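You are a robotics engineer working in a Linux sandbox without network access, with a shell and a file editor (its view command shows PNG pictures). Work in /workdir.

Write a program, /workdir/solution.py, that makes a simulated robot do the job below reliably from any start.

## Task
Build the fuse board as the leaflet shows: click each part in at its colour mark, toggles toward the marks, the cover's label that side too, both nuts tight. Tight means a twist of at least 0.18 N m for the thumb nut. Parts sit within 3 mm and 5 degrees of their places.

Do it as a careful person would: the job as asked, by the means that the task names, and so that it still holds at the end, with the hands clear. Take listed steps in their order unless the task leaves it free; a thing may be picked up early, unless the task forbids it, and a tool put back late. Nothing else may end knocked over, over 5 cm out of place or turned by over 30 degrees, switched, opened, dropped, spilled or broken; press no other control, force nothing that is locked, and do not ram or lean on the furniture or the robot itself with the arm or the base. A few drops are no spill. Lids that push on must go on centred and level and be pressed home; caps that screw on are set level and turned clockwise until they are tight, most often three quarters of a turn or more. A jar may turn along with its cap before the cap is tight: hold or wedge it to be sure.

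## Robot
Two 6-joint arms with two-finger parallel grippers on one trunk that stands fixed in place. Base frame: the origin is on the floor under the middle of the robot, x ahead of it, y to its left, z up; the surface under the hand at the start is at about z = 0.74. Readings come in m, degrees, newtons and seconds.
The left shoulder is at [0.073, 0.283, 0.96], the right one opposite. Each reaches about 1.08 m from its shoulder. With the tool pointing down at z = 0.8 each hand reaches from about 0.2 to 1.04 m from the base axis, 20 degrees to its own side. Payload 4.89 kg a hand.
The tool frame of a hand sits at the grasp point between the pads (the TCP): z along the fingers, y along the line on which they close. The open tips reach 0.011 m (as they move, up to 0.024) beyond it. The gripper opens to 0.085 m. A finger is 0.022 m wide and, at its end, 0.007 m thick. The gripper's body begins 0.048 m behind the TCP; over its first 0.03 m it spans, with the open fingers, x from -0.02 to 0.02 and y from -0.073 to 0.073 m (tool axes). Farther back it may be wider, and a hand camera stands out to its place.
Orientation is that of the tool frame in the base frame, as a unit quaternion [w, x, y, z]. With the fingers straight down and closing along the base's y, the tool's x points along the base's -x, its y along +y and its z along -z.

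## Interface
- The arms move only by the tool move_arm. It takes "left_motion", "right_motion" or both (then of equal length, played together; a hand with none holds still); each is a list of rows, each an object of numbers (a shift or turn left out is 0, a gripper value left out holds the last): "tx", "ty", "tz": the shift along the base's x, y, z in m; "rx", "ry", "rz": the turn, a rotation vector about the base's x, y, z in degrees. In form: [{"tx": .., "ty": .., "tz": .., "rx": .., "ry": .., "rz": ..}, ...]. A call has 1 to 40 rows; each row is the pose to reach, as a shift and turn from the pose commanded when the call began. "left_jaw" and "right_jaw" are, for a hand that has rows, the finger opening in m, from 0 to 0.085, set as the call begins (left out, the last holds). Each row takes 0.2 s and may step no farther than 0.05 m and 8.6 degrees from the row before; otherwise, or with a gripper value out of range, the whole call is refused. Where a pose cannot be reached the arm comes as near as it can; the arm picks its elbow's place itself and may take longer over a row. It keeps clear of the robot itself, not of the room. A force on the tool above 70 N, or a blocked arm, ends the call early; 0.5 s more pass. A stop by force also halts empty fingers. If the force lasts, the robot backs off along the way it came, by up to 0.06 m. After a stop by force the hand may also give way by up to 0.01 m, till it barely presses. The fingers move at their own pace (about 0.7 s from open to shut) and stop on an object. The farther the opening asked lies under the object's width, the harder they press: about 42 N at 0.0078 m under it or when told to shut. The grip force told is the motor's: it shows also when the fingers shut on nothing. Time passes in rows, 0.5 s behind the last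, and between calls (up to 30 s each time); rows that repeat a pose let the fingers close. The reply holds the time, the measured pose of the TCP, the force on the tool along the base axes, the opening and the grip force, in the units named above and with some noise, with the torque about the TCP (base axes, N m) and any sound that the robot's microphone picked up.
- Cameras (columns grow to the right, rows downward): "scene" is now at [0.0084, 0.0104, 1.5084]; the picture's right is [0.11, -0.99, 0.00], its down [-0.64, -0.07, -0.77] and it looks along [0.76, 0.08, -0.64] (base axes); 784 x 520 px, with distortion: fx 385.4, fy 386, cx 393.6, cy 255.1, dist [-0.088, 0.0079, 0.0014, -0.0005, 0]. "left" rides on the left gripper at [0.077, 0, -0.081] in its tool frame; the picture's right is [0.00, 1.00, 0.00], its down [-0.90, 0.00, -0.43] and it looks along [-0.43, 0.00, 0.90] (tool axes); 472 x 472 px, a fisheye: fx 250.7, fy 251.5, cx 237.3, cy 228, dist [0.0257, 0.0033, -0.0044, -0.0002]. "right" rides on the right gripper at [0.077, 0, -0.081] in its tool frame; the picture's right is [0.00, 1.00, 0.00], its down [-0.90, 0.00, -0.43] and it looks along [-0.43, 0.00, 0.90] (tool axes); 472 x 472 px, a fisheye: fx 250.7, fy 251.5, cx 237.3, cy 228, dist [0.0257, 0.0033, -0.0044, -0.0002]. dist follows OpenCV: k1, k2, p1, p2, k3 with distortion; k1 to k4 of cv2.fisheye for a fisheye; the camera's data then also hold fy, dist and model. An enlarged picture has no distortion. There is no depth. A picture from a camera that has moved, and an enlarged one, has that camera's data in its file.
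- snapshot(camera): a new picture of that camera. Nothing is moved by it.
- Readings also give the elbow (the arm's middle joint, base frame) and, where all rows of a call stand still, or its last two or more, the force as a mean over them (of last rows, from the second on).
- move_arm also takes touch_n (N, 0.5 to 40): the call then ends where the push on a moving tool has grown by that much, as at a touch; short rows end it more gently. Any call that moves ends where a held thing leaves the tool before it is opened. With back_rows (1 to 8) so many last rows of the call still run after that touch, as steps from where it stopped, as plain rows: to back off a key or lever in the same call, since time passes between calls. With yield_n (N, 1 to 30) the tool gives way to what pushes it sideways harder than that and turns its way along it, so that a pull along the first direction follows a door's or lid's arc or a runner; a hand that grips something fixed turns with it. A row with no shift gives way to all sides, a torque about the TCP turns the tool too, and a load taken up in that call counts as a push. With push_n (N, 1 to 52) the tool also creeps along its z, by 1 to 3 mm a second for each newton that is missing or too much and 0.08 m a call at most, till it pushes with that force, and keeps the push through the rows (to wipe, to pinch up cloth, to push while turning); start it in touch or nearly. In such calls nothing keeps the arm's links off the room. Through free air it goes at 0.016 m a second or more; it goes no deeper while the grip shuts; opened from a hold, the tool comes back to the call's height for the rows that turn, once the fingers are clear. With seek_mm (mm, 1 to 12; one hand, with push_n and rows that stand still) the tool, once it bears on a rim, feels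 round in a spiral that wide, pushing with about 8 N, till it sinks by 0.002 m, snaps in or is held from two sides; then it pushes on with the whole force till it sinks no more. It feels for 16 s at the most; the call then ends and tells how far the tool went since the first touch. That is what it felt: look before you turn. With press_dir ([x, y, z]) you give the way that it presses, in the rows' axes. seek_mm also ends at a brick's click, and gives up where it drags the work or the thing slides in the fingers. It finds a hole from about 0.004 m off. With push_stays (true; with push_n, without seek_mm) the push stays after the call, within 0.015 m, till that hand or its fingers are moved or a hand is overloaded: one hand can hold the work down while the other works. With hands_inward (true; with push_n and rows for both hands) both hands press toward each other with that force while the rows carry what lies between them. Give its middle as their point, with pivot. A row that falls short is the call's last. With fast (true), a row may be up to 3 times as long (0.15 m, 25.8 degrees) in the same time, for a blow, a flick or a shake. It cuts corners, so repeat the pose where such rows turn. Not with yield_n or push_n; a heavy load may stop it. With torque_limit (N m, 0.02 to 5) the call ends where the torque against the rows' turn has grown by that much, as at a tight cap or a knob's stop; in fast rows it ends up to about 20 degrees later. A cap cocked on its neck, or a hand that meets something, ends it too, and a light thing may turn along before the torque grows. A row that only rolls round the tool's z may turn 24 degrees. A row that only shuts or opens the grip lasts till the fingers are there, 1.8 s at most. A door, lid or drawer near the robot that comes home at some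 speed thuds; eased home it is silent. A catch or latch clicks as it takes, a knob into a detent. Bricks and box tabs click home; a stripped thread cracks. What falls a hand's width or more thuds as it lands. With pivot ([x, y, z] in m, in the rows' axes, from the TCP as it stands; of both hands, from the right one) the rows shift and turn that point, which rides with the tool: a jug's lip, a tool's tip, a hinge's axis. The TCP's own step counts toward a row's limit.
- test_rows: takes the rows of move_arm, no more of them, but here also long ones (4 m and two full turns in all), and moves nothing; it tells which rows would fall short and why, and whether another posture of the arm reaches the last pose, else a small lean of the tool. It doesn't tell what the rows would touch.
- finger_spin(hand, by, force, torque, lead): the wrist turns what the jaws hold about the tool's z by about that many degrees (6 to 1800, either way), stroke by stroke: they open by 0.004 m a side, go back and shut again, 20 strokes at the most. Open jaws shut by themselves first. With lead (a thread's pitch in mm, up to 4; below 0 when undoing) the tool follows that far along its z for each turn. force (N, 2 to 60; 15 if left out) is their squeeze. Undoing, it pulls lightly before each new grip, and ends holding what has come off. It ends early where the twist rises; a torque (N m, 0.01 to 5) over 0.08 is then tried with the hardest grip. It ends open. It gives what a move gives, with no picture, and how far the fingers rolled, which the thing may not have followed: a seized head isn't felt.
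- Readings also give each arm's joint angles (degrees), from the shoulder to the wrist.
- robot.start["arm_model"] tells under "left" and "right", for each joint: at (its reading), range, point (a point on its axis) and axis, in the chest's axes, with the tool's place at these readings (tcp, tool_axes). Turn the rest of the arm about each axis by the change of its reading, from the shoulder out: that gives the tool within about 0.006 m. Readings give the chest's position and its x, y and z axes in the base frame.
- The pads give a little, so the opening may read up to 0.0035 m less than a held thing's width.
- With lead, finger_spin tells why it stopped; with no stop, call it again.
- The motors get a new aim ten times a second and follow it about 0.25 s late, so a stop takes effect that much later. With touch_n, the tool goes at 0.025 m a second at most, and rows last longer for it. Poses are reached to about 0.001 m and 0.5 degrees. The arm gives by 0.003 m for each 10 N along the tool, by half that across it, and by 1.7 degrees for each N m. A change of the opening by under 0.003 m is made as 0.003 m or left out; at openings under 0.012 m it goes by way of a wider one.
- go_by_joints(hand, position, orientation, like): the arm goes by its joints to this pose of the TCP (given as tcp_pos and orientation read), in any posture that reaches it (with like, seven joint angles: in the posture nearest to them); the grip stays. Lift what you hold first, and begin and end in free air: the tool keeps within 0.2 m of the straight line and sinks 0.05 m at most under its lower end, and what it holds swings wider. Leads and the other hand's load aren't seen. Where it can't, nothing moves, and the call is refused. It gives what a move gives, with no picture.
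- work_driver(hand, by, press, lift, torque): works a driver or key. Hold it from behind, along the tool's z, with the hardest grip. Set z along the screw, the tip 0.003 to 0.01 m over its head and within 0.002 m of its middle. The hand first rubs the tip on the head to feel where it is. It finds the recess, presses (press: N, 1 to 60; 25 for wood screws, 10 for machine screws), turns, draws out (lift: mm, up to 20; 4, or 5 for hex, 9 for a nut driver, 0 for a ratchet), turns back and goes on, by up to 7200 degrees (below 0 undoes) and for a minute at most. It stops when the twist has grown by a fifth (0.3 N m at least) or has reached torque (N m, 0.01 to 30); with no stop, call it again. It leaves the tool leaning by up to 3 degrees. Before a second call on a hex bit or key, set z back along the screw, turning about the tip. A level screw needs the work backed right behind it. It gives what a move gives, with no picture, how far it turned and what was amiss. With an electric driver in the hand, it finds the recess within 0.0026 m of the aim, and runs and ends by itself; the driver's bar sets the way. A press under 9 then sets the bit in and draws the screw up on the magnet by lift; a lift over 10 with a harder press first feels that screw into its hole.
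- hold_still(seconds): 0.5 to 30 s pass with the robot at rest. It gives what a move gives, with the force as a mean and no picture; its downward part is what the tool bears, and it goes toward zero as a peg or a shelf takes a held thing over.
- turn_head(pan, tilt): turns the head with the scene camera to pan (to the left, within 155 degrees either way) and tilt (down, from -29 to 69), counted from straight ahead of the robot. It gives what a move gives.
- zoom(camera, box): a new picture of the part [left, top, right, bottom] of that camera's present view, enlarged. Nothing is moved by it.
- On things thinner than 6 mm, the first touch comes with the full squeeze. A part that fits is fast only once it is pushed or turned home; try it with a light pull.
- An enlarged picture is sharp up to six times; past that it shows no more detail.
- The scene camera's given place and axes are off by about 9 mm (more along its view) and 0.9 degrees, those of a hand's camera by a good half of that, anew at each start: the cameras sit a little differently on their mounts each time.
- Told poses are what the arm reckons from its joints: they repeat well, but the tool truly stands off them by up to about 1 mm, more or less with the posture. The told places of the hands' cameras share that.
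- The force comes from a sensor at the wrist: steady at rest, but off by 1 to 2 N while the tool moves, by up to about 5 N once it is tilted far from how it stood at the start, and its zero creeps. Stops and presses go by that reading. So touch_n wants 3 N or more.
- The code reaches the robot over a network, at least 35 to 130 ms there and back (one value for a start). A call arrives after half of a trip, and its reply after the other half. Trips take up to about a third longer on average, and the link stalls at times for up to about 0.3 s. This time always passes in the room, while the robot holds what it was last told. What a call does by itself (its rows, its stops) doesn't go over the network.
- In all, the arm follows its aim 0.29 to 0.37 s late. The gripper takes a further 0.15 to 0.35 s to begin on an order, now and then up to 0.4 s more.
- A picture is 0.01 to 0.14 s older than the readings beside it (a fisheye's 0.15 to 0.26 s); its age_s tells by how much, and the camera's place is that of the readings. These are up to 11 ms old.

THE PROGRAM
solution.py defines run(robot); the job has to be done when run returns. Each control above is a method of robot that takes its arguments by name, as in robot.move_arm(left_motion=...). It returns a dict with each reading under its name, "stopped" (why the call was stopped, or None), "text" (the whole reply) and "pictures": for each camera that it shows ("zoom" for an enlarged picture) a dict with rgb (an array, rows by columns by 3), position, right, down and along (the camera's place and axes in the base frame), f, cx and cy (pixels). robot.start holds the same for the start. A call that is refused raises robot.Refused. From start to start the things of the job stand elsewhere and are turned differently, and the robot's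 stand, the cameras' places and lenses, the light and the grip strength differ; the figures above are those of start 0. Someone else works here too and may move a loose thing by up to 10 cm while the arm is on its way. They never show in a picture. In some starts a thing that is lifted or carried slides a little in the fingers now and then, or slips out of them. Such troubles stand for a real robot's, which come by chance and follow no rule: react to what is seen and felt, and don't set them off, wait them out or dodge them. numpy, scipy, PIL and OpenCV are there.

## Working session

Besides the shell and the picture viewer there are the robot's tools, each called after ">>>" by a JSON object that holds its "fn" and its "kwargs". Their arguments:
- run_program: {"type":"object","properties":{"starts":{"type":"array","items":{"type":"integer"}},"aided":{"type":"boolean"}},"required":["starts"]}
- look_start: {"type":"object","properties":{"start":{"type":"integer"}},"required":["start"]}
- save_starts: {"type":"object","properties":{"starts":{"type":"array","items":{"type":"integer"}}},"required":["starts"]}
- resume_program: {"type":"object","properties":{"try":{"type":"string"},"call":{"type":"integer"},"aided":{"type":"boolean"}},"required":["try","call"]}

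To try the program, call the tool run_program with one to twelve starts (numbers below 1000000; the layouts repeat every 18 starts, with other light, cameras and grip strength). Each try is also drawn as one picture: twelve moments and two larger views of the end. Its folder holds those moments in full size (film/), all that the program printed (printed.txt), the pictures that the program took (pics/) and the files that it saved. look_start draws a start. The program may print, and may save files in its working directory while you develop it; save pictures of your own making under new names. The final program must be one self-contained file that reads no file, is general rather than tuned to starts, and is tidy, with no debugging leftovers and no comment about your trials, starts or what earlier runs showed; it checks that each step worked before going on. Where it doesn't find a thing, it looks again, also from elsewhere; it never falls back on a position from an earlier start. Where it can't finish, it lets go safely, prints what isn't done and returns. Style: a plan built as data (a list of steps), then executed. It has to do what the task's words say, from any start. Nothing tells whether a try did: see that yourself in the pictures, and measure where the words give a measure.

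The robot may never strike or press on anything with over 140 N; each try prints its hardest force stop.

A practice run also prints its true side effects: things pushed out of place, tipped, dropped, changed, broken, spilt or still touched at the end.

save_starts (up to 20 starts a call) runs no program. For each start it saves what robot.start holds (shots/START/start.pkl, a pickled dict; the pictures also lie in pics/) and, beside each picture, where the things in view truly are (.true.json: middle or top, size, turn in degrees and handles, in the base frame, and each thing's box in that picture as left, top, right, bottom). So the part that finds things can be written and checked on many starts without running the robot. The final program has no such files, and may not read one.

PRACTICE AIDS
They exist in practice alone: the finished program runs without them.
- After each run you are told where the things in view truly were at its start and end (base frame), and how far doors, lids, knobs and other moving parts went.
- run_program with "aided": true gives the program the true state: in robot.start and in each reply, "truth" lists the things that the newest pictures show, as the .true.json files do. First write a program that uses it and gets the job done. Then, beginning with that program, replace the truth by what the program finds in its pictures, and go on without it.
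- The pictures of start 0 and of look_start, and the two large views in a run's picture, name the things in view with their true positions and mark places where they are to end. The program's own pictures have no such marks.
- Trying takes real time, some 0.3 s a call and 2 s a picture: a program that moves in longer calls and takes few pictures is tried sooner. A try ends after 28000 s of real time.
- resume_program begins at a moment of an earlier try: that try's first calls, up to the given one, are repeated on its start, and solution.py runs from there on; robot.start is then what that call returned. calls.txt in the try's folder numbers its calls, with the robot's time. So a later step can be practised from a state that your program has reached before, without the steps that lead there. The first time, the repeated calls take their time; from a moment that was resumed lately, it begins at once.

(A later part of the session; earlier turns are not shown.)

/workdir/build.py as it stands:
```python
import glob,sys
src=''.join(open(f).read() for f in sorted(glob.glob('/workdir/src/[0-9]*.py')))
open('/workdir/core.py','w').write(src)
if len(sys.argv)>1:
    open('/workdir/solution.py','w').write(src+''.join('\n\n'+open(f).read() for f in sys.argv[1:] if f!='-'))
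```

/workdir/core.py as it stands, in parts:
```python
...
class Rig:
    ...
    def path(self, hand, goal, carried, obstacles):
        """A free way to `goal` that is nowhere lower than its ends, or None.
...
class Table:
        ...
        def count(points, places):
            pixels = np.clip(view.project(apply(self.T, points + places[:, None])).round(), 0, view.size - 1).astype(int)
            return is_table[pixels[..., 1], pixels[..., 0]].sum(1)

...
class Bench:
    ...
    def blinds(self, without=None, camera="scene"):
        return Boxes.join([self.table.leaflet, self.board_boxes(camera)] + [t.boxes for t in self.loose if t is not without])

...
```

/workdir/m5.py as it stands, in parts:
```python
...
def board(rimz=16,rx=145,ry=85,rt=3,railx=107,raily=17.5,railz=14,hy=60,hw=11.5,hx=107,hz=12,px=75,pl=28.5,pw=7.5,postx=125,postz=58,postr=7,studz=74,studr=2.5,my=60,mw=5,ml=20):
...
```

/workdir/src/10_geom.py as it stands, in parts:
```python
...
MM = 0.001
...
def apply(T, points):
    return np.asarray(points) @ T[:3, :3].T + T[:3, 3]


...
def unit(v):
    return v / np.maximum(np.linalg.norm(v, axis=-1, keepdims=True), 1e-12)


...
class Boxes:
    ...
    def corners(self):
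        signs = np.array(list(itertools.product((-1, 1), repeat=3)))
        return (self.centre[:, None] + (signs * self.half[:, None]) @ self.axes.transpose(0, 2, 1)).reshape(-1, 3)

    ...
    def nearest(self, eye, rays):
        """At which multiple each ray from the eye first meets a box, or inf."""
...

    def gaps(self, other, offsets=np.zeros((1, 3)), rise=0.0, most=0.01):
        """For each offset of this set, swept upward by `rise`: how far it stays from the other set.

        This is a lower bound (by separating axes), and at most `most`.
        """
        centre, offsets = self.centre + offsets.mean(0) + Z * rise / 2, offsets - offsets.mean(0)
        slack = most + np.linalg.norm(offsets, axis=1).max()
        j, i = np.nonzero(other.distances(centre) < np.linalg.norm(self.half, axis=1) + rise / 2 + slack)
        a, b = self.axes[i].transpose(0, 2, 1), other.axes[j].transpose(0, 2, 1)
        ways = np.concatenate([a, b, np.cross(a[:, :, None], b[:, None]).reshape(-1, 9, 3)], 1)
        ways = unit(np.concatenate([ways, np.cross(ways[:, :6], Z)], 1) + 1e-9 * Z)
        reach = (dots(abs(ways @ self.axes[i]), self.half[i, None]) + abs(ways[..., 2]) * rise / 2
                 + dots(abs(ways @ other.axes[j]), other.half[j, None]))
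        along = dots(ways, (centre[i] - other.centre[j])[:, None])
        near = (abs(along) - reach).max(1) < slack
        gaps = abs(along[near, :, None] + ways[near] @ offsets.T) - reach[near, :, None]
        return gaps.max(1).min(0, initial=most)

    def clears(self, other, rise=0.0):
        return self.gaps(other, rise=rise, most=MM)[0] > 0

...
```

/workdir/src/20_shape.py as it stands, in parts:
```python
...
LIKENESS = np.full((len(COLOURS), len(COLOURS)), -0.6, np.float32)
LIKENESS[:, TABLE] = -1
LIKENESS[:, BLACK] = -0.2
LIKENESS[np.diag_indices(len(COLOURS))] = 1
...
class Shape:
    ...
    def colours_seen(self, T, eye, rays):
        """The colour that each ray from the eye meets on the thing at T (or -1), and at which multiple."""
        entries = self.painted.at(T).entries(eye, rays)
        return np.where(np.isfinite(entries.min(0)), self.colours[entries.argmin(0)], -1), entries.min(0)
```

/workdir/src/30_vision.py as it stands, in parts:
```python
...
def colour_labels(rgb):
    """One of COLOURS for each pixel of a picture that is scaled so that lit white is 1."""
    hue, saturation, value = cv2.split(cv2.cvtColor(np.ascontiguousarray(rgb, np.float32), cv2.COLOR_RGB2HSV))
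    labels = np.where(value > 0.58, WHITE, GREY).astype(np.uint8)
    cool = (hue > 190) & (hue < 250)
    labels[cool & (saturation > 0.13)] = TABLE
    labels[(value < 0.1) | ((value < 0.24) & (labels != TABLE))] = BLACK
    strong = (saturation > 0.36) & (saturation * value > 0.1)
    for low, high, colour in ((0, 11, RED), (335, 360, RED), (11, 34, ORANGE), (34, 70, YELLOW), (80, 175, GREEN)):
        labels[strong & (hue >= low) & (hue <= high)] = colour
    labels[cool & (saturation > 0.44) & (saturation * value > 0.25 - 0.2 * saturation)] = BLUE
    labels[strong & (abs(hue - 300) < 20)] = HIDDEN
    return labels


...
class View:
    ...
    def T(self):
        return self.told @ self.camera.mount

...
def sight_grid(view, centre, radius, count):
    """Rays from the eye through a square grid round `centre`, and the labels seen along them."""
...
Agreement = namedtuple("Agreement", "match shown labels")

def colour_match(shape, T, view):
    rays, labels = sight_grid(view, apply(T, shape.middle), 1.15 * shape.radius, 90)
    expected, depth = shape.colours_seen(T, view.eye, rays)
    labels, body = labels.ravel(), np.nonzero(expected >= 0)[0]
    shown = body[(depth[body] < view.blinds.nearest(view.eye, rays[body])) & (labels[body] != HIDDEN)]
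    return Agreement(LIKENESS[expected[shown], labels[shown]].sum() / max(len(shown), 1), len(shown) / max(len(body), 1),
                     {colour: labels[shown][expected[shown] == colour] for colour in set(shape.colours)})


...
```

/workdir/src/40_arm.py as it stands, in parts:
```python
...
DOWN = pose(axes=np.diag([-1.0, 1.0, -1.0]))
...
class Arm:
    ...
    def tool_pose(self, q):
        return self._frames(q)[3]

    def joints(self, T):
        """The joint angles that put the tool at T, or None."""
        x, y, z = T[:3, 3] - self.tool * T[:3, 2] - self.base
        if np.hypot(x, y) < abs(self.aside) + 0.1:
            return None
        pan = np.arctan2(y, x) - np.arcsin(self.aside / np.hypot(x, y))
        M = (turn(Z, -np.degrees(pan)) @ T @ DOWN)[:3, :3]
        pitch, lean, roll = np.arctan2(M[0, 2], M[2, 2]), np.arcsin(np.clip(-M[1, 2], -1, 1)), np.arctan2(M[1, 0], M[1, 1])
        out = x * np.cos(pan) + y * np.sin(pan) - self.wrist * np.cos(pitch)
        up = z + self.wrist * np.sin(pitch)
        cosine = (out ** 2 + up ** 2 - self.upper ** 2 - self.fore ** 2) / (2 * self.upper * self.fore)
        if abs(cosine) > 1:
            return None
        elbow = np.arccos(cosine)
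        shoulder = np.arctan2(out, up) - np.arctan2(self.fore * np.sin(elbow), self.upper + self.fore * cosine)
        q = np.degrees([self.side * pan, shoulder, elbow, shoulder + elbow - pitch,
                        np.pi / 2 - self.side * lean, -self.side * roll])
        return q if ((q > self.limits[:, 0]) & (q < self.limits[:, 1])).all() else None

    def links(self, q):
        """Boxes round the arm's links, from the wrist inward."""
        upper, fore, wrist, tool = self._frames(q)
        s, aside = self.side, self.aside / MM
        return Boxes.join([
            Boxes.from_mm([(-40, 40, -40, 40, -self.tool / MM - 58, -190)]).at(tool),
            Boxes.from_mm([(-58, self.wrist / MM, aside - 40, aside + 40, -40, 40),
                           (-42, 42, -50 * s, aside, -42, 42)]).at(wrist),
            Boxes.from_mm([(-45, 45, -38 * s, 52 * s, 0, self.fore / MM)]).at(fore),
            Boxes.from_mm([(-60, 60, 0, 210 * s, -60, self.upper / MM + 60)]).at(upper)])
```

```bash
cd /workdir && cat src/80_job.py; cat sum.sh sec.sh t5.py; ls runs
```

```text
# ---------------------------------------------------------------- the job

TOUCH = 5           # N: a hand that feels this much on its way down has met something
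HARDEST_PUSH = 52   # N
NUT_TORQUE, NUT_PITCH = 0.3, 1.0
ATTEMPTS = 8

# A part in the hand: its pose in the tool's frame, and the opening of the jaws on it.
Load = namedtuple("Load", "hand kind T opening")


class Job:
    def __init__(self, robot, plan):
        self.rig = Rig(robot)
        self.bench = Bench(self.rig, [step.kind for step in plan])
        self.load = None

    def perform(self, step):
        for attempt in range(ATTEMPTS):
            try:
                if attempt:
                    self.recover(step)
                carry = self.take(step)
                while not carry.final:
                    self.set_down(carry.target)
                    carry = self.take(step)
                return step.fasten(self, step, inv(self.bench.board["scene"]) @ carry.target)
            except Setback as setback:
                print(f"{step.kind.name}: {setback}")
        raise GiveUp(f"the {step.kind.name} could not be fitted")

    def recover(self, step):
        if self.load and self.rig.opening(self.load.hand) < self.load.opening - 0.005:
            self.release()
        if self.load:
            self.put_away(step)
        for hand in HANDS:
            self.bench.rise(hand)
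        self.bench.survey()

    # ------------------------------------------------------------ taking and carrying

    def choose(self, step):
        """A loose part for the step, and the next carry for it."""
        for thing in sorted((t for t in self.bench.loose if t.kind is step.kind), key=lambda t: -round(t.T[2, 2])):
            carry = Planner(self.bench, step, thing).next_carry(thing.T)
            if carry:
                return thing, carry
        raise Setback(f"no {step.kind.name} that can be gripped")

    def take(self, step):
        """Pick up a part for the step; returns where it is to go."""
        rig, bench = self.rig, self.bench
        for _ in range(4):
            thing, carry = self.choose(step)
            hand, expected = carry.hand, thing.T
            bench.travel(hand, bench.over(hand, carry.source @ carry.grip),
                         **{hand + "_jaw": min(carry.width + JAW_ROOM, WIDEST)})
            bench.examine(hand, thing)
            distance, angle = min(apart(expected, thing.T @ alike) for alike in step.kind.alike)
            if distance < 0.004 and (angle < 4 or step.kind is NUT):
                break
        else:
            raise Setback(f"the {step.kind.name} looks different each time")
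        source = min((thing.T @ alike for alike in step.kind.alike), key=lambda T: apart(T, carry.source)[1])
        tool = source @ carry.grip
        rig.move(hand, [bench.over(hand, tool), raised(tool, 0.03)], within=0.001, touch_n=TOUCH)
        rig.move(hand, [tool], touch_n=TOUCH)
        rig.set_jaws(hand, carry.width - 0.012)
        if not -0.0045 < rig.opening(hand) - carry.width < 0.002:
            rig.set_jaws(hand, carry.width + JAW_ROOM)
            raise Setback(f"the fingers did not close on the {step.kind.name}")
        bench.loose.remove(thing)
        offset = (inv(rig.tool(hand)) @ tool)[:3, 3] * (1, 0, 1)
        self.load = Load(hand, step.kind, shift(*offset) @ inv(carry.grip), rig.opening(hand))
        bench.rise(hand, self.load_boxes())
        return carry

    def load_boxes(self):
        return self.load.kind.shape.solid.at(self.load.T)

    def look_at_load(self):
        """Measure how the part lies in the fingers; it may have slid."""
        rig, (hand, kind, held, _) = self.rig, self.load
        view = rig.look(hand, kind.shape.hull.grown(0.015).at(rig.tool(hand) @ held).corners(), 0.0004)
        view, tool = view.behind(self.bench.blinds(camera=hand)), view.told @ inv(rig.perch[hand])
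        found = find_in_fingers(kind.shape, tool, held, view)
        if found is None:
            raise Setback("it is not in the fingers as it was")
        self.load = self.load._replace(T=found)

    def tool_for(self, target):
        return target @ inv(self.load.T)

    def hover(self, target):
        """Carry the part over a pose."""
        bench, hand = self.bench, self.load.hand
        bench.travel(hand, bench.over(hand, self.tool_for(target), self.load_boxes()), self.load_boxes())
        self.look_at_load()

    def check_room(self, target):
        """Make sure that the hand, as it now holds the part, can come down to the target and open there."""
        bench, hand, tool = self.bench, self.load.hand, self.tool_for(target)
        fingers = Boxes.join(gripper_boxes(min(self.load.opening + room, WIDEST)).at(tool) for room in (0, JAW_ROOM))
        if fingers.lowest() < bench.board[hand][2, 3] or not fingers.grown(-MM).clears(bench.blinds(camera=hand), CRUISE):
            raise Setback("it has slid too far in the fingers")

    def lower(self, target):
        """Take the part straight down to a pose, from over it."""
        hand, tool = self.load.hand, self.tool_for(target)
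        self.rig.move(hand, [self.bench.over(hand, tool, self.load_boxes()), tool], touch_n=TOUCH, rest=2)

    def release(self):
        hand = self.load.hand
        self.rig.set_jaws(hand, self.load.opening + JAW_ROOM)
        self.load = None
        self.bench.rise(hand)

    def set_down(self, target):
        rig, bench, hand = self.rig, self.bench, self.load.hand
        target = raised(target, bench.board[hand][2, 3] - bench.table.z)
        self.hover(target)
        self.check_room(target)
        self.lower(raised(target, 0.004))
        rig.follow(hand, [raised(self.tool_for(target), -0.002)], step=0.001, touch_n=3)
        bench.loose.append(Thing(self.load.kind, target))
        self.release()

    def put_away(self, step):
        """Set the part down on a free spot of the table: squarely, or else just as it hangs in the fingers."""
        rig, bench, (hand, kind, held, opening) = self.rig, self.bench, self.load
        bench.rise(hand, self.load_boxes())
        planner = Planner(bench, step, grips=[Grip(inv(held), opening, np.zeros((1, 3)), kind.shape.middle[None], 0)])
        cost, turned, stop = min(((*(v[0] for v in stop.costs(hand, 0)), stop) for stop in planner.stops),
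                                 key=lambda option: option[0], default=(np.inf, 0, None))
        try:
            if np.isfinite(cost):
                return self.set_down(stop.T @ kind.alike[turned])
        except Setback:
            bench.rise(hand, self.load_boxes())
        tool = rig.tool(hand)
        for spot in bench.free_spots(kind.shape.radius + 0.03, bench.obstacles()):
            there = shift(*(spot - apply(tool @ held, kind.shape.middle))[:2]) @ tool
            if bench.can_be_at(hand, there):
                bench.travel(hand, there, self.load_boxes())
                break
        rig.follow(hand, [raised(rig.tool(hand), bench.table.z - rig.tool(hand)[2, 3])], step=0.004, touch_n=TOUCH)
        self.release()

    # ------------------------------------------------------------ fitting; `seat` is a pose in the board's frame

    def bring(self, step, seat, gap):
        """Bring the part to a gap over its seat, coming down a little aside of its neighbour."""
        bench, hand = self.bench, self.load.hand
        beside = shift(step.aside, 0, gap) @ seat
        self.hover(bench.board[hand] @ beside)
        bench.examine_board(hand, self.load_boxes())
        self.check_room(bench.board[hand] @ seat)
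        self.lower(bench.board[hand] @ beside)
        self.look_at_load()
        self.check_room(bench.board[hand] @ seat)
        self.rig.move(hand, [self.tool_for(bench.board[hand] @ raised(seat, gap))], within=0.0008, rest=2)

    def height_over(self, seat):
        hand = self.load.hand
        return (inv(self.bench.board[hand] @ seat) @ self.rig.tool(hand) @ self.load.T)[2, 3]

    def click_in(self, step, seat):
        rig, hand = self.rig, self.load.hand
        for _ in range(2):
            self.bring(step, seat, 0.008)
            rig.sounds = ""
            for _ in range(16):
                stopped = rig.follow(hand, [raised(rig.tool(hand), -0.004)], step=0.0011)
                if stopped or "snap" in rig.sounds or rig.force(hand)[2] > HARDEST_PUSH or self.height_over(seat) < -0.006:
                    break
            rig.press(hand, 2)
            if "snap" in rig.sounds:
                self.release()
                return self.inspect(hand, step, seat)
            self.bench.rise(hand, self.load_boxes())
        raise Setback("it does not click")

    def lay_on(self, step, seat):
        rig, hand = self.rig, self.load.hand
        self.bring(step, seat, 0.028)
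        rig.follow(hand, [raised(rig.tool(hand), -0.03)], step=0.002, touch_n=TOUCH)
        if self.height_over(seat) > 0.002:
            rig.press(hand, 12, seek_mm=3)
        rig.press(hand, 10)
        rig.press(hand, 2)
        if self.height_over(seat) > 0.003:
            raise Setback("it does not go down")
        self.release()
        self.inspect(hand, step, seat)

    def screw_on(self, step, seat):
        rig, hand = self.rig, self.load.hand
        self.bring(step, seat, 0.017)
        rig.press(hand, 6, seek_mm=3)
        for _ in range(4):
            reply = rig.call("finger_spin", hand=hand, by=1800, torque=NUT_TORQUE, lead=NUT_PITCH)
            print(reply["text"][-600:])
            if reply["stopped"]:
                break
        self.release()
        self.inspect(hand, step, seat)

    def inspect(self, hand, step, seat):
        """Check that the part sits in its place, as far as it can be seen, and note it as fitted."""
        bench, shape = self.bench, step.kind.shape
        T = bench.board[hand] @ seat
        view = self.rig.look(hand, shape.hull.grown(0.008).at(T).corners(), 0.0004).behind(bench.board_boxes(hand))
        found = fit(shape, T, [view], (3, 1.8, 1.2, 0.8), IN_SEAT)
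        distance, angle = apart(T, found.T)
        if found.count >= 30 and (found.support < 0.4 or distance > 0.003 or angle > 5):
            raise Setback("it does not sit in its place")
        bench.wanted.remove(step.kind)
        bench.assembly = bench.assembly.holding(shape, seat)


IN_SEAT = np.array([0.002, 0.002, 0.002, 0.02, 0.02, 0.02])

# A part of some kind is fastened at a seat in the board's frame. There the tool leans by `steepest`
# degrees at the most, and the part comes down so far `aside` along the rail.
Step = namedtuple("Step", "kind fasten seat steepest aside")


def at(x, y, z):
    return shift(x * MM, y * MM, z * MM)


BARS = {BLUE: NEUTRAL_BAR, GREEN: EARTH_BAR}
BREAKERS = {RED: MAIN_SWITCH, BLUE: TRIP_SWITCH, YELLOW: YELLOW_BREAKER, BLACK: BLACK_BREAKER, GREEN: GREEN_BREAKER}
PLAN = ([Step(BARS[colour], Job.click_in, at(x, POCKET_Y, FLOOR), 25, 0) for x, colour in POCKET_MARKS]
        + [Step(BREAKERS[colour], Job.click_in, at(x, 0, RAIL_TOP - NOTCH), 25, 0.002) for x, _, colour in RAIL_MARKS]
        + [Step(END_STOP, Job.click_in, at(x, 0, RAIL_TOP - NOTCH), 25, 0.0015 * np.sign(x)) for x in STOP_MARKS]
        + [Step(COVER, Job.lay_on, at(0, 0, 13.7), 20, 0)]
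        + [Step(NUT, Job.screw_on, at(x, 0, 13.7 + COVER_TOP), 0, 0) for x in (-STUD_X, STUD_X)])
#!/bin/bash
for d in runs/$1_start*; do echo "== $d: $(grep -c '^STEP' $d/printed.txt) steps; $(grep CKPT $d/printed.txt | tail -1)"; awk '/^STEP/{s=$2;next} !/^  #|^   fit|^ *$|^CKPT|^PLAN|^SURVEY|^  File|^    |^left|^right|^chest|^head/{print s": "$0}' $d/printed.txt | cut -c1-${2:-150} | uniq -c | head -${3:-14}; done
#!/bin/bash
# sec.sh run step [n] : the log of a step, compact
awk -v a="STEP $2 " 'index($0,a)==1{p=1;print;next} /^STEP/{p=0} p' runs/$1/printed.txt | sed -E "s/ r[0-9]+ move_arm//; s/\{\} //; s/ +/ /g; s/\[ /[/g; s/ \]/]/g; s/, 'press_dir': \[0, 0, -1\]//; s/\{'stops so far.*//; s/stopped in row ([0-9]+) \((left|right) hand\): the force on the tool changed.*/TOUCH@\1/; s/ M\[[^]]*\]//; s/'//g" | cut -c1-170 | ${3:-cat}
from dev import *
import sys
# offline planner dry run from the 'learnt' checkpoint of a run
for r in sys.argv[1:]:
    import glob
    job,_=pickle.load(open(sorted(glob.glob(f'runs/{r}/ck*.pkl'))[0],'rb')); b=job.bench
    b.assembly=BOARD
    for step in PLAN:
        o=[]
        for n in range(5):
            t0=time.time()
            try: thing,c=job.choose(step)
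            except Setback as e: o.append(str(e)); break
            o.append(f"{time.time()-t0:.0f}s {c.hand[0]} c{c.cost:.1f} w{c.width*1e3:.0f} L{np.degrees(np.arccos(min(1,-(c.source@c.grip)[2,2]))):.0f}>{np.degrees(np.arccos(min(1,-(c.target@c.grip)[2,2]))):.0f} {np.round(c.grip[:3,3]*1e3).astype(int)}".replace('  ',' '))
            thing.T=c.target
            if c.final: b.loose.remove(thing); b.assembly=b.assembly.holding(step.kind.shape,step.seat); break
        print(f"{step.kind.name[:7]:7}",' | '.join(o))
    print('rss',resource.getrusage(0).ru_maxrss//1024)
002_start0
003_start0
004_start0
005_start0
006_start10
006_start17
006_start3
006_start5
007_start0
007_start10
008_start0
008_start10
008_start13
008_start17
008_start5
008_start8
009_start0
010_start0
011_start0
012_start0
012_start1
012_start2
012_start4
013_start2
013_start4
013_start6
013_start7
013_start9
```

```bash
cd /workdir && ls shots shots/4 shots/4/pics runs/013_start7 | head -80; python3 -c "
import json,glob
for s in (4,):
    f=sorted(glob.glob(f'shots/{s}/pics/*scene*.true.json'))[0]
    d=json.load(open(f))
    for t in (d if isinstance(d,list) else d.get('things',d)): print(str(t)[:230])
"
```

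```text
runs/013_start7:
calls.txt
ck0109.pkl
ck0144.pkl
ck0177.pkl
ck0213.pkl
ck0248.pkl
ck0289.pkl
ck0327.pkl
ck0364.pkl
ck0400.pkl
ck0436.pkl
ck0473.pkl
ck0511.pkl
ck0547.pkl
ck0581.pkl
ck0617.pkl
ck0640.pkl
ck0660.pkl
f0111_examine.jpg
f0117_refine.jpg
f0123_examine.jpg
f0129_refine.jpg
f0131_examine_board.jpg
f0133_refine.jpg
f0144_inspect.jpg
f0146_examine.jpg
f0152_refine.jpg
f0158_examine.jpg
f0164_refine.jpg
f0166_examine_board.jpg
f0168_refine.jpg
f0177_inspect.jpg
f0179_examine.jpg
f0185_refine.jpg
f0191_examine.jpg
f0198_refine.jpg
f0200_examine_board.jpg
f0202_refine.jpg
f0213_inspect.jpg
f0215_examine.jpg
f0215_examine_.jpg
f0221_refine.jpg
f0227_examine.jpg
f0227_examine_.jpg
f0233_refine.jpg
f0235_examine_board.jpg
f0237_refine.jpg
f0248_inspect.jpg
f0251_examine.jpg
f0251_examine_.jpg
f0253_examine.jpg
f0253_examine_.jpg
f0260_refine.jpg
f0266_examine.jpg
f0266_examine_.jpg
f0272_refine.jpg
f0276_examine_board.jpg
f0278_refine.jpg
f0289_inspect.jpg
f0291_examine.jpg
f0291_examine_.jpg
f0298_refine.jpg
f0305_examine.jpg
f0305_examine_.jpg
f0311_refine.jpg
f0315_examine_board.jpg
f0317_refine.jpg
f0327_inspect.jpg
f0329_examine.jpg
f0329_examine_.jpg
f0335_refine.jpg
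f0341_examine.jpg
f0341_examine_.jpg
f0347_refine.jpg
f0351_examine_board.jpg
f0353_refine.jpg
f0364_inspect.jpg
f0366_examine.jpg
f0366_examine_.jpg
{'name': 'fuse board cover', 'centre': [0.871, 0.383, 0.769], 'size': [0.29, 0.17, 0.059], 'yaw': -82.0, 'tilt': 0, 'foot_top_z': [0.74, 0.799], 'box': [247, 225, 359, 276]}
{'name': 'main switch', 'centre': [0.978, -0.009, 0.758], 'size': [0.036, 0.08, 0.07], 'yaw': -10.0, 'tilt': 90, 'foot_top_z': [0.74, 0.775], 'box': [429, 228, 460, 254]}
{'name': 'trip switch', 'centre': [0.93, -0.46, 0.758], 'size': [0.036, 0.08, 0.07], 'yaw': 48.0, 'tilt': 90, 'foot_top_z': [0.74, 0.775], 'box': [601, 259, 625, 282]}
{'name': 'yellow breaker', 'centre': [0.702, -0.457, 0.749], 'size': [0.018, 0.08, 0.07], 'yaw': -138.0, 'tilt': 90, 'foot_top_z': [0.74, 0.757], 'box': [602, 311, 641, 344]}
{'name': 'black breaker', 'centre': [1.001, -0.262, 0.749], 'size': [0.018, 0.08, 0.07], 'yaw': 115.0, 'tilt': 90, 'foot_top_z': [0.74, 0.757], 'box': [519, 233, 543, 253]}
{'name': 'black breaker', 'centre': [0.609, -0.321, 0.749], 'size': [0.018, 0.08, 0.07], 'yaw': 121.0, 'tilt': 90, 'foot_top_z': [0.74, 0.757], 'box': [557, 342, 601, 373]}
{'name': 'yellow breaker', 'centre': [0.822, -0.226, 0.749], 'size': [0.018, 0.08, 0.07], 'yaw': -85.0, 'tilt': 90, 'foot_top_z': [0.74, 0.757], 'box': [509, 273, 538, 300]}
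{'name': 'green breaker', 'centre': [0.967, -0.146, 0.749], 'size': [0.018, 0.08, 0.07], 'yaw': 155.0, 'tilt': 90, 'foot_top_z': [0.74, 0.757], 'box': [478, 236, 509, 259]}
{'name': 'green breaker', 'centre': [0.633, -0.198, 0.749], 'size': [0.018, 0.08, 0.07], 'yaw': -124.0, 'tilt': 90, 'foot_top_z': [0.74, 0.757], 'box': [498, 322, 538, 357]}
{'name': 'end stop', 'centre': [0.732, -0.268, 0.745], 'size': [0.01, 0.05, 0.031], 'yaw': 13.0, 'tilt': 90, 'foot_top_z': [0.74, 0.749], 'box': [533, 308, 557, 321]}
{'name': 'thumb nut', 'centre': [0.718, 0.252, 0.748], 'size': [0.026, 0.026, 0.016], 'yaw': 15.0, 'tilt': 0, 'foot_top_z': [0.74, 0.756], 'box': [334, 291, 344, 301]}
{'name': 'end stop', 'centre': [0.837, -0.408, 0.745], 'size': [0.01, 0.05, 0.031], 'yaw': 82.0, 'tilt': 90, 'foot_top_z': [0.74, 0.749], 'box': [585, 281, 599, 298]}
{'name': 'thumb nut', 'centre': [0.65, 0.202, 0.748], 'size': [0.026, 0.026, 0.016], 'yaw': 92.0, 'tilt': 0, 'foot_top_z': [0.74, 0.756], 'box': [347, 313, 358, 324]}
{'name': 'neutral bar', 'centre': [0.676, 0.134, 0.747], 'size': [0.056, 0.014, 0.027], 'yaw': 111.0, 'tilt': 90, 'foot_top_z': [0.74, 0.754], 'box': [370, 307, 394, 321]}
{'name': 'neutral bar', 'centre': [0.642, -0.013, 0.747], 'size': [0.056, 0.014, 0.027], 'yaw': -29.0, 'tilt': 90, 'foot_top_z': [0.74, 0.754], 'box': [430, 319, 451, 342]}
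{'name': 'earth bar', 'centre': [0.689, 0.321, 0.747], 'size': [0.056, 0.014, 0.027], 'yaw': -150.0, 'tilt': 90, 'foot_top_z': [0.74, 0.754], 'box': [302, 291, 318, 312]}
```

```bash
cd /workdir && ./sum.sh 013 150 20; ./sum.sh 012 150 10
```

```text
== runs/013_start2: 3 steps; CKPT 178 done 1 rss 243
      8 2: earth bar: the earth bar is not where it was
      1 2: EXC Traceback (most recent call last):
      1 2: core.GiveUp: the earth bar could not be fitted
== runs/013_start4: 4 steps; CKPT 305 done 2 rss 259
      1 2: earth bar: the fingers did not close on the earth bar
      8 3: main switch: no free way for the left hand
      1 3: EXC Traceback (most recent call last):
      1 3: core.GiveUp: the main switch could not be fitted
== runs/013_start6: 10 steps; CKPT 533 done 8 rss 260
      1 2: earth bar: the earth bar is not where it was
      1 3: main switch: the right hand did not arrive (stopped in row 4 (right hand): the held thing left the tool; the commanded pose is now the measured one
      8 9: green breaker: no free way for the right hand
      1 9: EXC Traceback (most recent call last):
      1 9: core.GiveUp: the green breaker could not be fitted
== runs/013_start7: 16 steps; CKPT 660 done 15 rss 299
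      1 14: t_joint angles: [-11.1, -13.0, 0.0, 82.4, 69.4, 89.9, -11.1]
      1 14: fingers rolled: 940.0
      1 14: strokes: 6
      1 14: joint angles: [-11.1, -13.0, 0.0, 82.4, 69.4, 89.9, -11.1]
      1 14: fingers rolled: 900.0
      1 14: strokes: 6
      1 14: fingers rolled: 305.0
      1 14: strokes: 4
      1 14: stopped: the twist at the wrist rose to the torque asked for
      1 15: t_joint angles: [-11.1, -13.0, 0.0, 82.4, 69.4, 89.9, -11.1]
      1 15: fingers rolled: 950.0
      1 15: strokes: 6
      1 15: _joint angles: [-11.1, -13.0, 0.0, 82.4, 69.4, 89.9, -11.1]
      1 15: fingers rolled: 900.0
      1 15: strokes: 6
      1 15: eft_elbow: [-0.032, 0.3951, 1.374]
      1 15: fingers rolled: 305.0
      1 15: strokes: 4
      1 15: stopped: the twist at the wrist rose to the torque asked for
      1 15: ALLDONE
== runs/013_start9: 8 steps; CKPT 449 done 6 rss 259
      1 1: neutral bar: the right hand did not arrive (stopped in row 4 (right hand): the held thing left the tool; the commanded pose is now the measured one
      1 2: earth bar: the earth bar is not where it was
      1 7: black breaker: the right hand did not arrive (stopped in row 16 (right hand): the held thing left the tool; the commanded pose is now the measured 
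      7 7: black breaker: no black breaker that can be gripped
      1 7: EXC Traceback (most recent call last):
      1 7: core.GiveUp: the black breaker could not be fitted
== runs/012_start0: 12 steps; CKPT 607 done 10
      1 11: end stop: it does not sit in its place
      1 11: end stop: the left hand did not arrive (stopped in row 2 (left hand): the force on the tool changed by as much as was asked; the commanded pose no
      2 11: end stop: no end stop that can be gripped
== runs/012_start1: 7 steps; CKPT 350 done 5
      1 6: black breaker: it does not sit in its place
      1 6: black breaker: the right hand did not arrive (stopped in row 1 (right hand): the force on the tool changed by as much as was asked; the commanded p
      6 6: black breaker: no black breaker that can be gripped
      1 6: EXC Traceback (most recent call last):
      1 6: core.GiveUp: the black breaker could not be fitted
== runs/012_start2: 0 steps; 
== runs/012_start4: 4 steps; CKPT 242 done 2
      8 3: main switch: no main switch that can be gripped
      1 3: EXC Traceback (most recent call last):
      1 3: core.GiveUp: the main switch could not be fitted
```

```bash
cd /workdir && ./sec.sh 013_start7 13 | cut -c1-150; ./sec.sh 013_start7 14 | cut -c1-220; ./sec.sh 013_start7 12 | tail -16 | cut -c1-150; tail -5 runs/013_start7/calls.txt | cut -c1-300
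```

```text
STEP 13 cover
PLAN cover 0.2s left cost0.5 w74 lean 0->0 tcp[0. 0. 58.2] from [0.767 0.382] to [0.77 -0.05] up[0 0 1] F
 #582 t915.3 right n12 p[0.4492 -0.3596 1.2697] F[0. -0.5 -0.5] o0.0608 
 #583 t919.6 left n18 {left_jaw: 0.0845} p[0.7666 0.3817 0.8463] F[-1.5 -1.5 -0.3] o0.0851 
 fit examine #587 d[-0.74 0.58 -0.05 0.23 0.07 0.] sup0.80 n383 col[0.9 0.98] f429
 #588 t921.5 left n2 {touch_n: 5} p[0.7657 0.3807 0.8283] F[-0.6 -1.8 -0.2] o0.0851 
 #589 t923.5 left n2 {touch_n: 5} p[0.7667 0.381 0.7988] F[-0.9 -1.8 -0.2] o0.0851 
 #590 t924.8 left n1 {left_jaw: 0.0615} p[0.7667 0.381 0.799] F[-0.9 -1.9 -0.7] o0.0739 
 #591 t926.2 left n4 p[0.7667 0.3813 0.8942] F[-1. -1. -3.5] o0.0739 
 #592 t931.8 left n24 p[0.7691 -0.0016 0.8944] F[-1.3 -1.7 -2.7] o0.0739 
 #593 t933.6 left n6 p[0.7701 -0.049 0.8946] F[-1.2 -1.6 -2.4] o0.0739 
 fit refine #597 d[-0.74 1.32 -0.11 0.1 -0.01 0.14] sup0.79 n233 col[0.89 0.9] f429
 fit examine_board #601 d[0.04 0.19 0.23 -0. -0.12 -0.09] sup0.57 n845 col[0.49 0.29] f552
 #602 t937.6 left n4 {touch_n: 5} p[0.7696 -0.0493 0.8413] F[-1.4 -1.9 -2.8] o0.0739 
 fit refine #606 d[-0.03 0.06 0.03 0.04 -0.01 0.03] sup0.85 n220 col[0.92 0.87] f429
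 #607 t939.1 left n3 p[0.7687 -0.0503 0.8406] F[-0.7 -1.4 -2.7] o0.0739 
 #608 t940.4 left n3 p[0.7693 -0.0492 0.8401] F[-0.9 -2.4 -2.7] o0.0739 
 #609 t944.1 left n17 {touch_n: 5} p[0.7702 -0.0498 0.8133] F[-0.7 -2.8 -1.9] o0.0739 TOUCH@16
 #610 t946.6 left n9 {push_n: 10} p[0.7701 -0.0498 0.8133] F[0.3 -4.4 8.] o0.0739 
 #611 t949.1 left n9 {push_n: 2} p[0.7701 -0.0498 0.8133] F[-0.3 -5.1 -1.] o0.0739 
 #612 t950.3 left n1 {left_jaw: 0.0849} p[0.7703 -0.049 0.8125] F[-0.7 -2.1 0.4] o0.0851 
 #613 t951.4 left n2 p[0.7693 -0.0489 0.8456] F[-0.7 -1.7 -0.9] o0.0851 
 fit inspect #617 d[-0.14 -0.22 0.59 -0.16 0.18 0.03] sup0.84 n244 col[0.93 0.88] f428
CKPT 617 done 13 rss 294
STEP 14 thumb nut
PLAN thumb nut 0.2s right cost0.7 w25 lean 0->0 tcp[0. 0. 26.3] from [0.639 0.193] to [0.77 0.077] up[0 0 1] F
 #618 t955.5 left n15 p[0.4506 0.3598 1.2695] F[-1.5 -2.1 -0.5] o0.0851 
 #619 t959.8 right n18 {right_jaw: 0.036} p[0.6383 0.1931 0.8541] F[-0.7 -0.8 0.1] o0.0355 
 fit examine #620 d[0.26 0.17 0.03 0. 0.01 2.49] sup0.93 n72 col[0.78 1.] f982
 #621 t963.4 right n4 {touch_n: 5} p[0.6384 0.192 0.7962] F[-0.6 -0.5 0.1] o0.0355 
 #622 t965.4 right n2 {touch_n: 5} p[0.6377 0.192 0.7671] F[-0.4 -0.9 0.2] o0.0355 
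 #623 t966.7 right n1 {right_jaw: 0.013} p[0.6377 0.192 0.7672] F[-0.3 -0.9 -0.1] o0.0256 
 #624 t968.2 right n4 p[0.6376 0.1917 0.8621] F[-0.8 -0.9 -1.] o0.0256 
 #625 t973.1 right n21 p[0.7698 0.0769 0.8621] F[-0.5 -0.2 -0.4] o0.0256 
 fit refine #626 d[-0.16 -0.44 0.37 0.01 -0.09 0.] sup0.81 n72 col[0.8 1.] f652
 fit examine_board #630 d[-1.06 -0.26 -0.33 -0.05 -0.09 -0.05] sup0.63 n599 col[0.96 0.65] f662
 #631 t975.5 right n3 {touch_n: 5} p[0.77 0.0773 0.8412] F[0. -0.6 -0.2] o0.0256 
 fit refine #632 d[-0.07 -0.01 0.05 0. 0.11 -0.] sup0.82 n72 col[0.85 1.] f651
 #633 t976.8 right n3 p[0.77 0.0773 0.8412] F[-0.4 -0.6 -0.2] o0.0256 
 #634 t988.1 right n9 {push_n: 6, seek_mm: 3} p[0.7688 0.0772 0.831] F[0.2 -0.4 0.3] o0.0253 stopped in row 9 (right hand): it sank and bears again, or is held from two s
 #635 t1051.3 r1124 finger_spin right n0 {hand: right, by: 1800, torque: 0.3, lead: 1.0} p[0.768 0.0777 0.8296] F[-0.5 -0.6 -0.4] o0.0384 {fingers rolled: 940.0, strokes:
t_joint angles: [-11.1, -13.0, 0.0, 82.4, 69.4, 89.9, -11.1]
left_elbow: [-0.032, 0.3951, 1.374]
right_tcp_pos: [0.768, 0.0777, 0.8296]
right_orientation: [-0.002, 0.898, 0.439, 0.007]
right_ft_force: [-0.5, -0.6, -0.4]
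right_mean force: [0.03, -0.55, -0.41]
right_moment: [0.07, -0.11, 0.01]
right_opening: 0.0384
right_grip_force: 0.1
right_joint angles: [26.1, 61.0, 0.0, 43.1, 104.9, 89.7, 154.0]
right_elbow: [0.391, -0.25, 1.1661]
chest position: [0.0001, -0.0, 0.9601]
chest axes: [[1.0, 0.0, 0.0], [0.0, 1.0, 0.0], [0.0, 0.0, 1.0]]
head pan, tilt: [0.0, 45.0]
fingers rolled: 940.0
strokes: 6
 #636 t1115.1 r1214 finger_spin right n0 {hand: right, by: 1800, torque: 0.3, lead: 1.0} p[0.7684 0.077 0.8279] F[-0.5 -0.9 -0.5] o0.0384 {fingers rolled: 900.0, strokes:
joint angles: [-11.1, -13.0, 0.0, 82.4, 69.4, 89.9, -11.1]
left_elbow: [-0.032, 0.3951, 1.374]
right_tcp_pos: [0.7684, 0.077, 0.8279]
right_orientation: [0.001, 0.898, 0.44, 0.002]
right_ft_force: [-0.5, -0.9, -0.5]
right_mean force: [-0.38, -0.62, -0.31]
right_moment: [0.11, -0.08, -0.01]
right_opening: 0.0384
right_grip_force: 0.0
right_joint angles: [26.2, 61.5, 0.0, 42.3, 104.0, 90.2, 154.0]
right_elbow: [0.3921, -0.2489, 1.163]
chest position: [0.0001, -0.0, 0.9601]
chest axes: [[1.0, 0.0, 0.0], [0.0, 1.0, 0.0], [0.0, 0.0, 1.0]]
head pan, tilt: [0.0, 45.0]
fingers rolled: 900.0
strokes: 6
 #637 t1151.4 r1273 finger_spin right n0 {hand: right, by: 1800, torque: 0.3, lead: 1.0} p[0.7685 0.0772 0.8265] F[-0.3 -0.5 -0.4] o0.0384 the twist at the wrist rose to 

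left_elbow: [-0.032, 0.3951, 1.374]
right_tcp_pos: [0.7685, 0.0772, 0.8265]
right_orientation: [0.004, 0.406, 0.914, 0.0]
right_ft_force: [-0.3, -0.5, -0.4]
right_mean force: [-0.48, -0.46, -0.32]
right_moment: [0.06, -0.05, -0.02]
right_opening: 0.0384
right_grip_force: 0.0
right_joint angles: [26.3, 61.5, 0.0, 42.5, 104.3, 90.4, 74.1]
right_elbow: [0.392, -0.248, 1.163]
chest position: [0.0001, -0.0, 0.9601]
chest axes: [[1.0, 0.0, 0.0], [0.0, 1.0, 0.0], [0.0, 0.0, 1.0]]
head pan, tilt: [0.0, 45.0]
fingers rolled: 305.0
strokes: 4
stopped: the twist at the wrist rose to the torque asked for
 #638 t1152.3 right n1 {right_jaw: 0.0366} p[0.7685 0.0772 0.8266] F[-0.7 -0.2 -0.4] o0.0384 
 #639 t1153.3 right n2 p[0.7687 0.0773 0.8581] F[-0.9 -0.3 -1.2] o0.0384 
 fit inspect #640 d[0.88 -0.85 0.46 -0.23 0.07 0.] sup0.96 n72 col[0.82 1.] f923
CKPT 640 done 14 rss 299
 #564 t890.0 right n1 {right_jaw: 0.038} p[0.5782 -0.0487 0.7682] F[-0.8 -0.5 0.5] o0.0499 
 #565 t891.4 right n4 p[0.5779 -0.0488 0.8632] F[-0.1 -0.1 -0.8] o0.0499 
 #566 t895.1 right n15 p[0.7706 -0.1571 0.8634] F[-0.7 -0.4 -0.3] o0.0499 
 fit refine #567 d[-0.01 0.06 0.02 0.05 -0.84 0.04] sup0.80 n101 col[0.85 0.99] f425
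 fit examine_board #571 d[0.08 0.13 0.61 0.14 0.18 0.02] sup0.78 n972 col[0.74 0.79] f607
 #572 t899.8 right n4 {touch_n: 5} p[0.7706 -0.1572 0.7857] F[-0.1 -0.7 0.] o0.0499 
 fit refine #573 d[-0.21 0.14 -0.13 0.06 -0. 0.04] sup0.69 n84 col[0.48 0.71] f425
 #574 t901.2 right n3 p[0.7709 -0.1563 0.7857] F[-0.1 -1.3 0.] o0.0499 
 #575 t902.9 right n5 p[0.7706 -0.1563 0.7813] F[-0.5 -0.8 0.2] o0.0499 
 #576 t904.5 right n5 p[0.7707 -0.1562 0.7781] F[0.3 0.3 2.2] o0.0499 
 #577 t906.2 right n5 p[0.7706 -0.1555 0.7771] F[-0.8 1.9 8.1] o0.0499 {heard: snap}
 #578 t908.7 right n9 {push_n: 2} p[0.7707 -0.1555 0.7771] F[0.8 2. 2.7] o0.0499 
 #579 t910.4 right n1 {right_jaw: 0.0609} p[0.7707 -0.1554 0.7771] F[-0.1 -1. 0.1] o0.0608 
 #580 t911.8 right n4 p[0.7706 -0.1565 0.8548] F[-0.3 -1. -1.] o0.0608 
 fit inspect #581 d[-0.03 -0.12 -0.03 0.14 0.12 -0.33] sup0.98 n109 col[0.93 0.93] f966
CKPT 581 done 12 rss 291
657 1353.2 s finger_spin
658 1354.7 s move_arm
659 1355.7 s move_arm
660 1355.8 s zoom
661 1358.9 s move_arm
```

```bash
cd /workdir && cp -r src src_013 && python3 - <<'EOF'
import re
def sub(f,a,b,n=1):
    s=open(f).read(); assert s.count(a)>=1,(f,a); assert n!=1 or s.count(a)==1,(f,a,s.count(a)); open(f,'w').write(s.replace(a,b))
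# ---- geometry: sweep along any vector
f='src/10_geom.py'
sub(f,'''    def gaps(self, other, offsets=np.zeros((1, 3)), rise=0.0, most=0.01):
        """For each offset of this set, swept upward by `rise`: how far it stays from the other set.
''','''    def gaps(self, other, offsets=np.zeros((1, 3)), sweep=np.zeros(3), most=0.01):
        """For each offset of this set, swept along a vector: how far it stays from the other set.
''')
sub(f,"offsets.mean(0) + Z * rise / 2,","offsets.mean(0) + sweep / 2,")
sub(f,"np.linalg.norm(self.half, axis=1) + rise / 2 + slack)","np.linalg.norm(self.half, axis=1) + np.linalg.norm(sweep) / 2 + slack)")
sub(f,"np.cross(ways[:, :6], Z)","np.cross(ways[:, :6], unit(sweep))")
sub(f,"abs(ways[..., 2]) * rise / 2","abs(ways @ sweep) / 2")
sub(f,'''    def clears(self, other, rise=0.0):
        return self.gaps(other, rise=rise, most=MM)[0] > 0''','''    def clears(self, other, sweep=np.zeros(3)):
        return self.gaps(other, sweep=sweep, most=MM)[0] > 0''')
# ---- colours
sub('src/20_shape.py',"LIKENESS[:, BLACK] = -0.2","LIKENESS[:, BLACK] = -0.1")
f='src/30_vision.py'
sub(f,"(saturation * value > 0.1)\n","(saturation * value > np.maximum(0.05, 0.18 - 0.18 * saturation))\n")
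sub(f,'''def colour_match(shape, T, view):
    rays, labels = sight_grid(view, apply(T, shape.middle), 1.15 * shape.radius, 90)
    expected, depth = shape.colours_seen(T, view.eye, rays)
    labels, body = labels.ravel(), np.nonzero(expected >= 0)[0]
    shown = body[(depth[body] < view.blinds.nearest(view.eye, rays[body])) & (labels[body] != HIDDEN)]
    return Agreement(LIKENESS[expected[shown], labels[shown]].sum() / max(len(shown), 1), len(shown) / max(len(body), 1),
                     {colour: labels[shown][expected[shown] == colour] for colour in set(shape.colours)})
''','''def colour_match(shape, T, *views):
    pairs = []
    for view in views:
        rays, labels = sight_grid(view, apply(T, shape.middle), 1.15 * shape.radius, 90)
        expected, depth = shape.colours_seen(T, view.eye, rays)
        body = expected >= 0
        pairs.append((expected[body], np.where(depth[body] < view.blinds.nearest(view.eye, rays[body]), labels.ravel()[body], HIDDEN)))
    expected, labels = np.concatenate(pairs, 1)
    shown = labels != HIDDEN
    return Agreement(LIKENESS[expected, labels].sum() / max(shown.sum(), 1), shown.sum() / max(len(shown), 1),
                     {colour: labels[shown & (expected == colour)] for colour in set(shape.colours)})
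''')
# ---- arm: many places at once
f='src/40_arm.py'
s=open(f).read(); a=s.index('    def joints(self, T):'); b=s.index('    def links(self, q):')
s=s[:a]+'''    def solve(self, T, offsets):
        """For the tool at T, shifted by each offset: the joint angles, and the degrees left to their nearest limit."""
        x, y, z = (T[:3, 3] + offsets - self.tool * T[:3, 2] - self.base).T
        radius = np.hypot(x, y)
        pan = np.arctan2(y, x) - np.arcsin(self.aside / np.maximum(radius, abs(self.aside)))
        c, s, axes = np.cos(pan), np.sin(pan), (T @ DOWN)[:3, :3]
        across = np.outer(axes[1], c) - np.outer(axes[0], s)
        pitch = np.arctan2(axes[0, 2] * c + axes[1, 2] * s, axes[2, 2])
        lean, roll = np.arcsin(np.clip(-across[2], -1, 1)), np.arctan2(across[0], across[1])
        out, up = x * c + y * s - self.wrist * np.cos(pitch), z + self.wrist * np.sin(pitch)
        cosine = np.clip((out ** 2 + up ** 2 - self.upper ** 2 - self.fore ** 2) / (2 * self.upper * self.fore), -1, 1)
        elbow = np.arccos(cosine)
        shoulder = np.arctan2(out, up) - np.arctan2(self.fore * np.sin(elbow), self.upper + self.fore * cosine)
        q = np.degrees([self.side * pan, shoulder, elbow, shoulder + elbow - pitch,
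                        np.pi / 2 - self.side * lean, -self.side * roll]).T
        slack = np.minimum(q - self.limits[:, 0], self.limits[:, 1] - q).min(1)
        return q, np.where(radius > abs(self.aside) + 0.1, slack, -1)

    def joints(self, T):
        """The joint angles that put the tool at T, or None."""
        q, slack = self.solve(T, np.zeros((1, 3)))
        return q[0] if slack[0] > 0 else None

'''+s[b:]
open(f,'w').write(s)
EOF
python3 - <<'EOF'
import pickle
d=pickle.load(open('/workdir/shots/0/start.pkl','rb'))
print(d['arm_model']['right']['range'])
EOF
cd /workdir; python3 build.py; python3 - <<'EOF'
import sys; sys.path.insert(0,'/workdir')
from dev import *
import glob
job,_=pickle.load(open(sorted(glob.glob('/workdir/runs/013_start4/ck*.pkl'))[0],'rb')); b=job.bench
print(b.table.corners(), b.board['scene'][:3,3])
a=b.rig.arms['left']; rng=np.random.default_rng(0); e=[]
for i in range(300):
    q=np.array([rng.uniform(-60,60),rng.uniform(-10,60),rng.uniform(30,120),rng.uniform(40,150),rng.uniform(40,140),rng.uniform(-170,170)])
    r=a.joints(a.tool_pose(q))
    if r is not None: e.append(abs(r-q).max())
print(len(e),max(e)); print(a.limits)
EOF
```

```text
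[[-170.0, 170.0], [-95.0, 112.0], [0.0, 0.0], [2.0, 164.0], [-66.0, 273.0], [-170.0, 170.0], [-175.0, 175.0]]
[[ 0.5605 -0.6466  0.74  ]
 [ 0.5553  0.7543  0.74  ]
 [ 1.2775 -0.644   0.74  ]
 [ 1.2723  0.757   0.74  ]] [0.8198 0.0503 0.74  ]
297 1.3145040611561853e-13
[[-168.  168.]
 [ -93.  110.]
 [  14.  162.]
 [ -64.  271.]
 [  25.  155.]
 [-173.  173.]]
```

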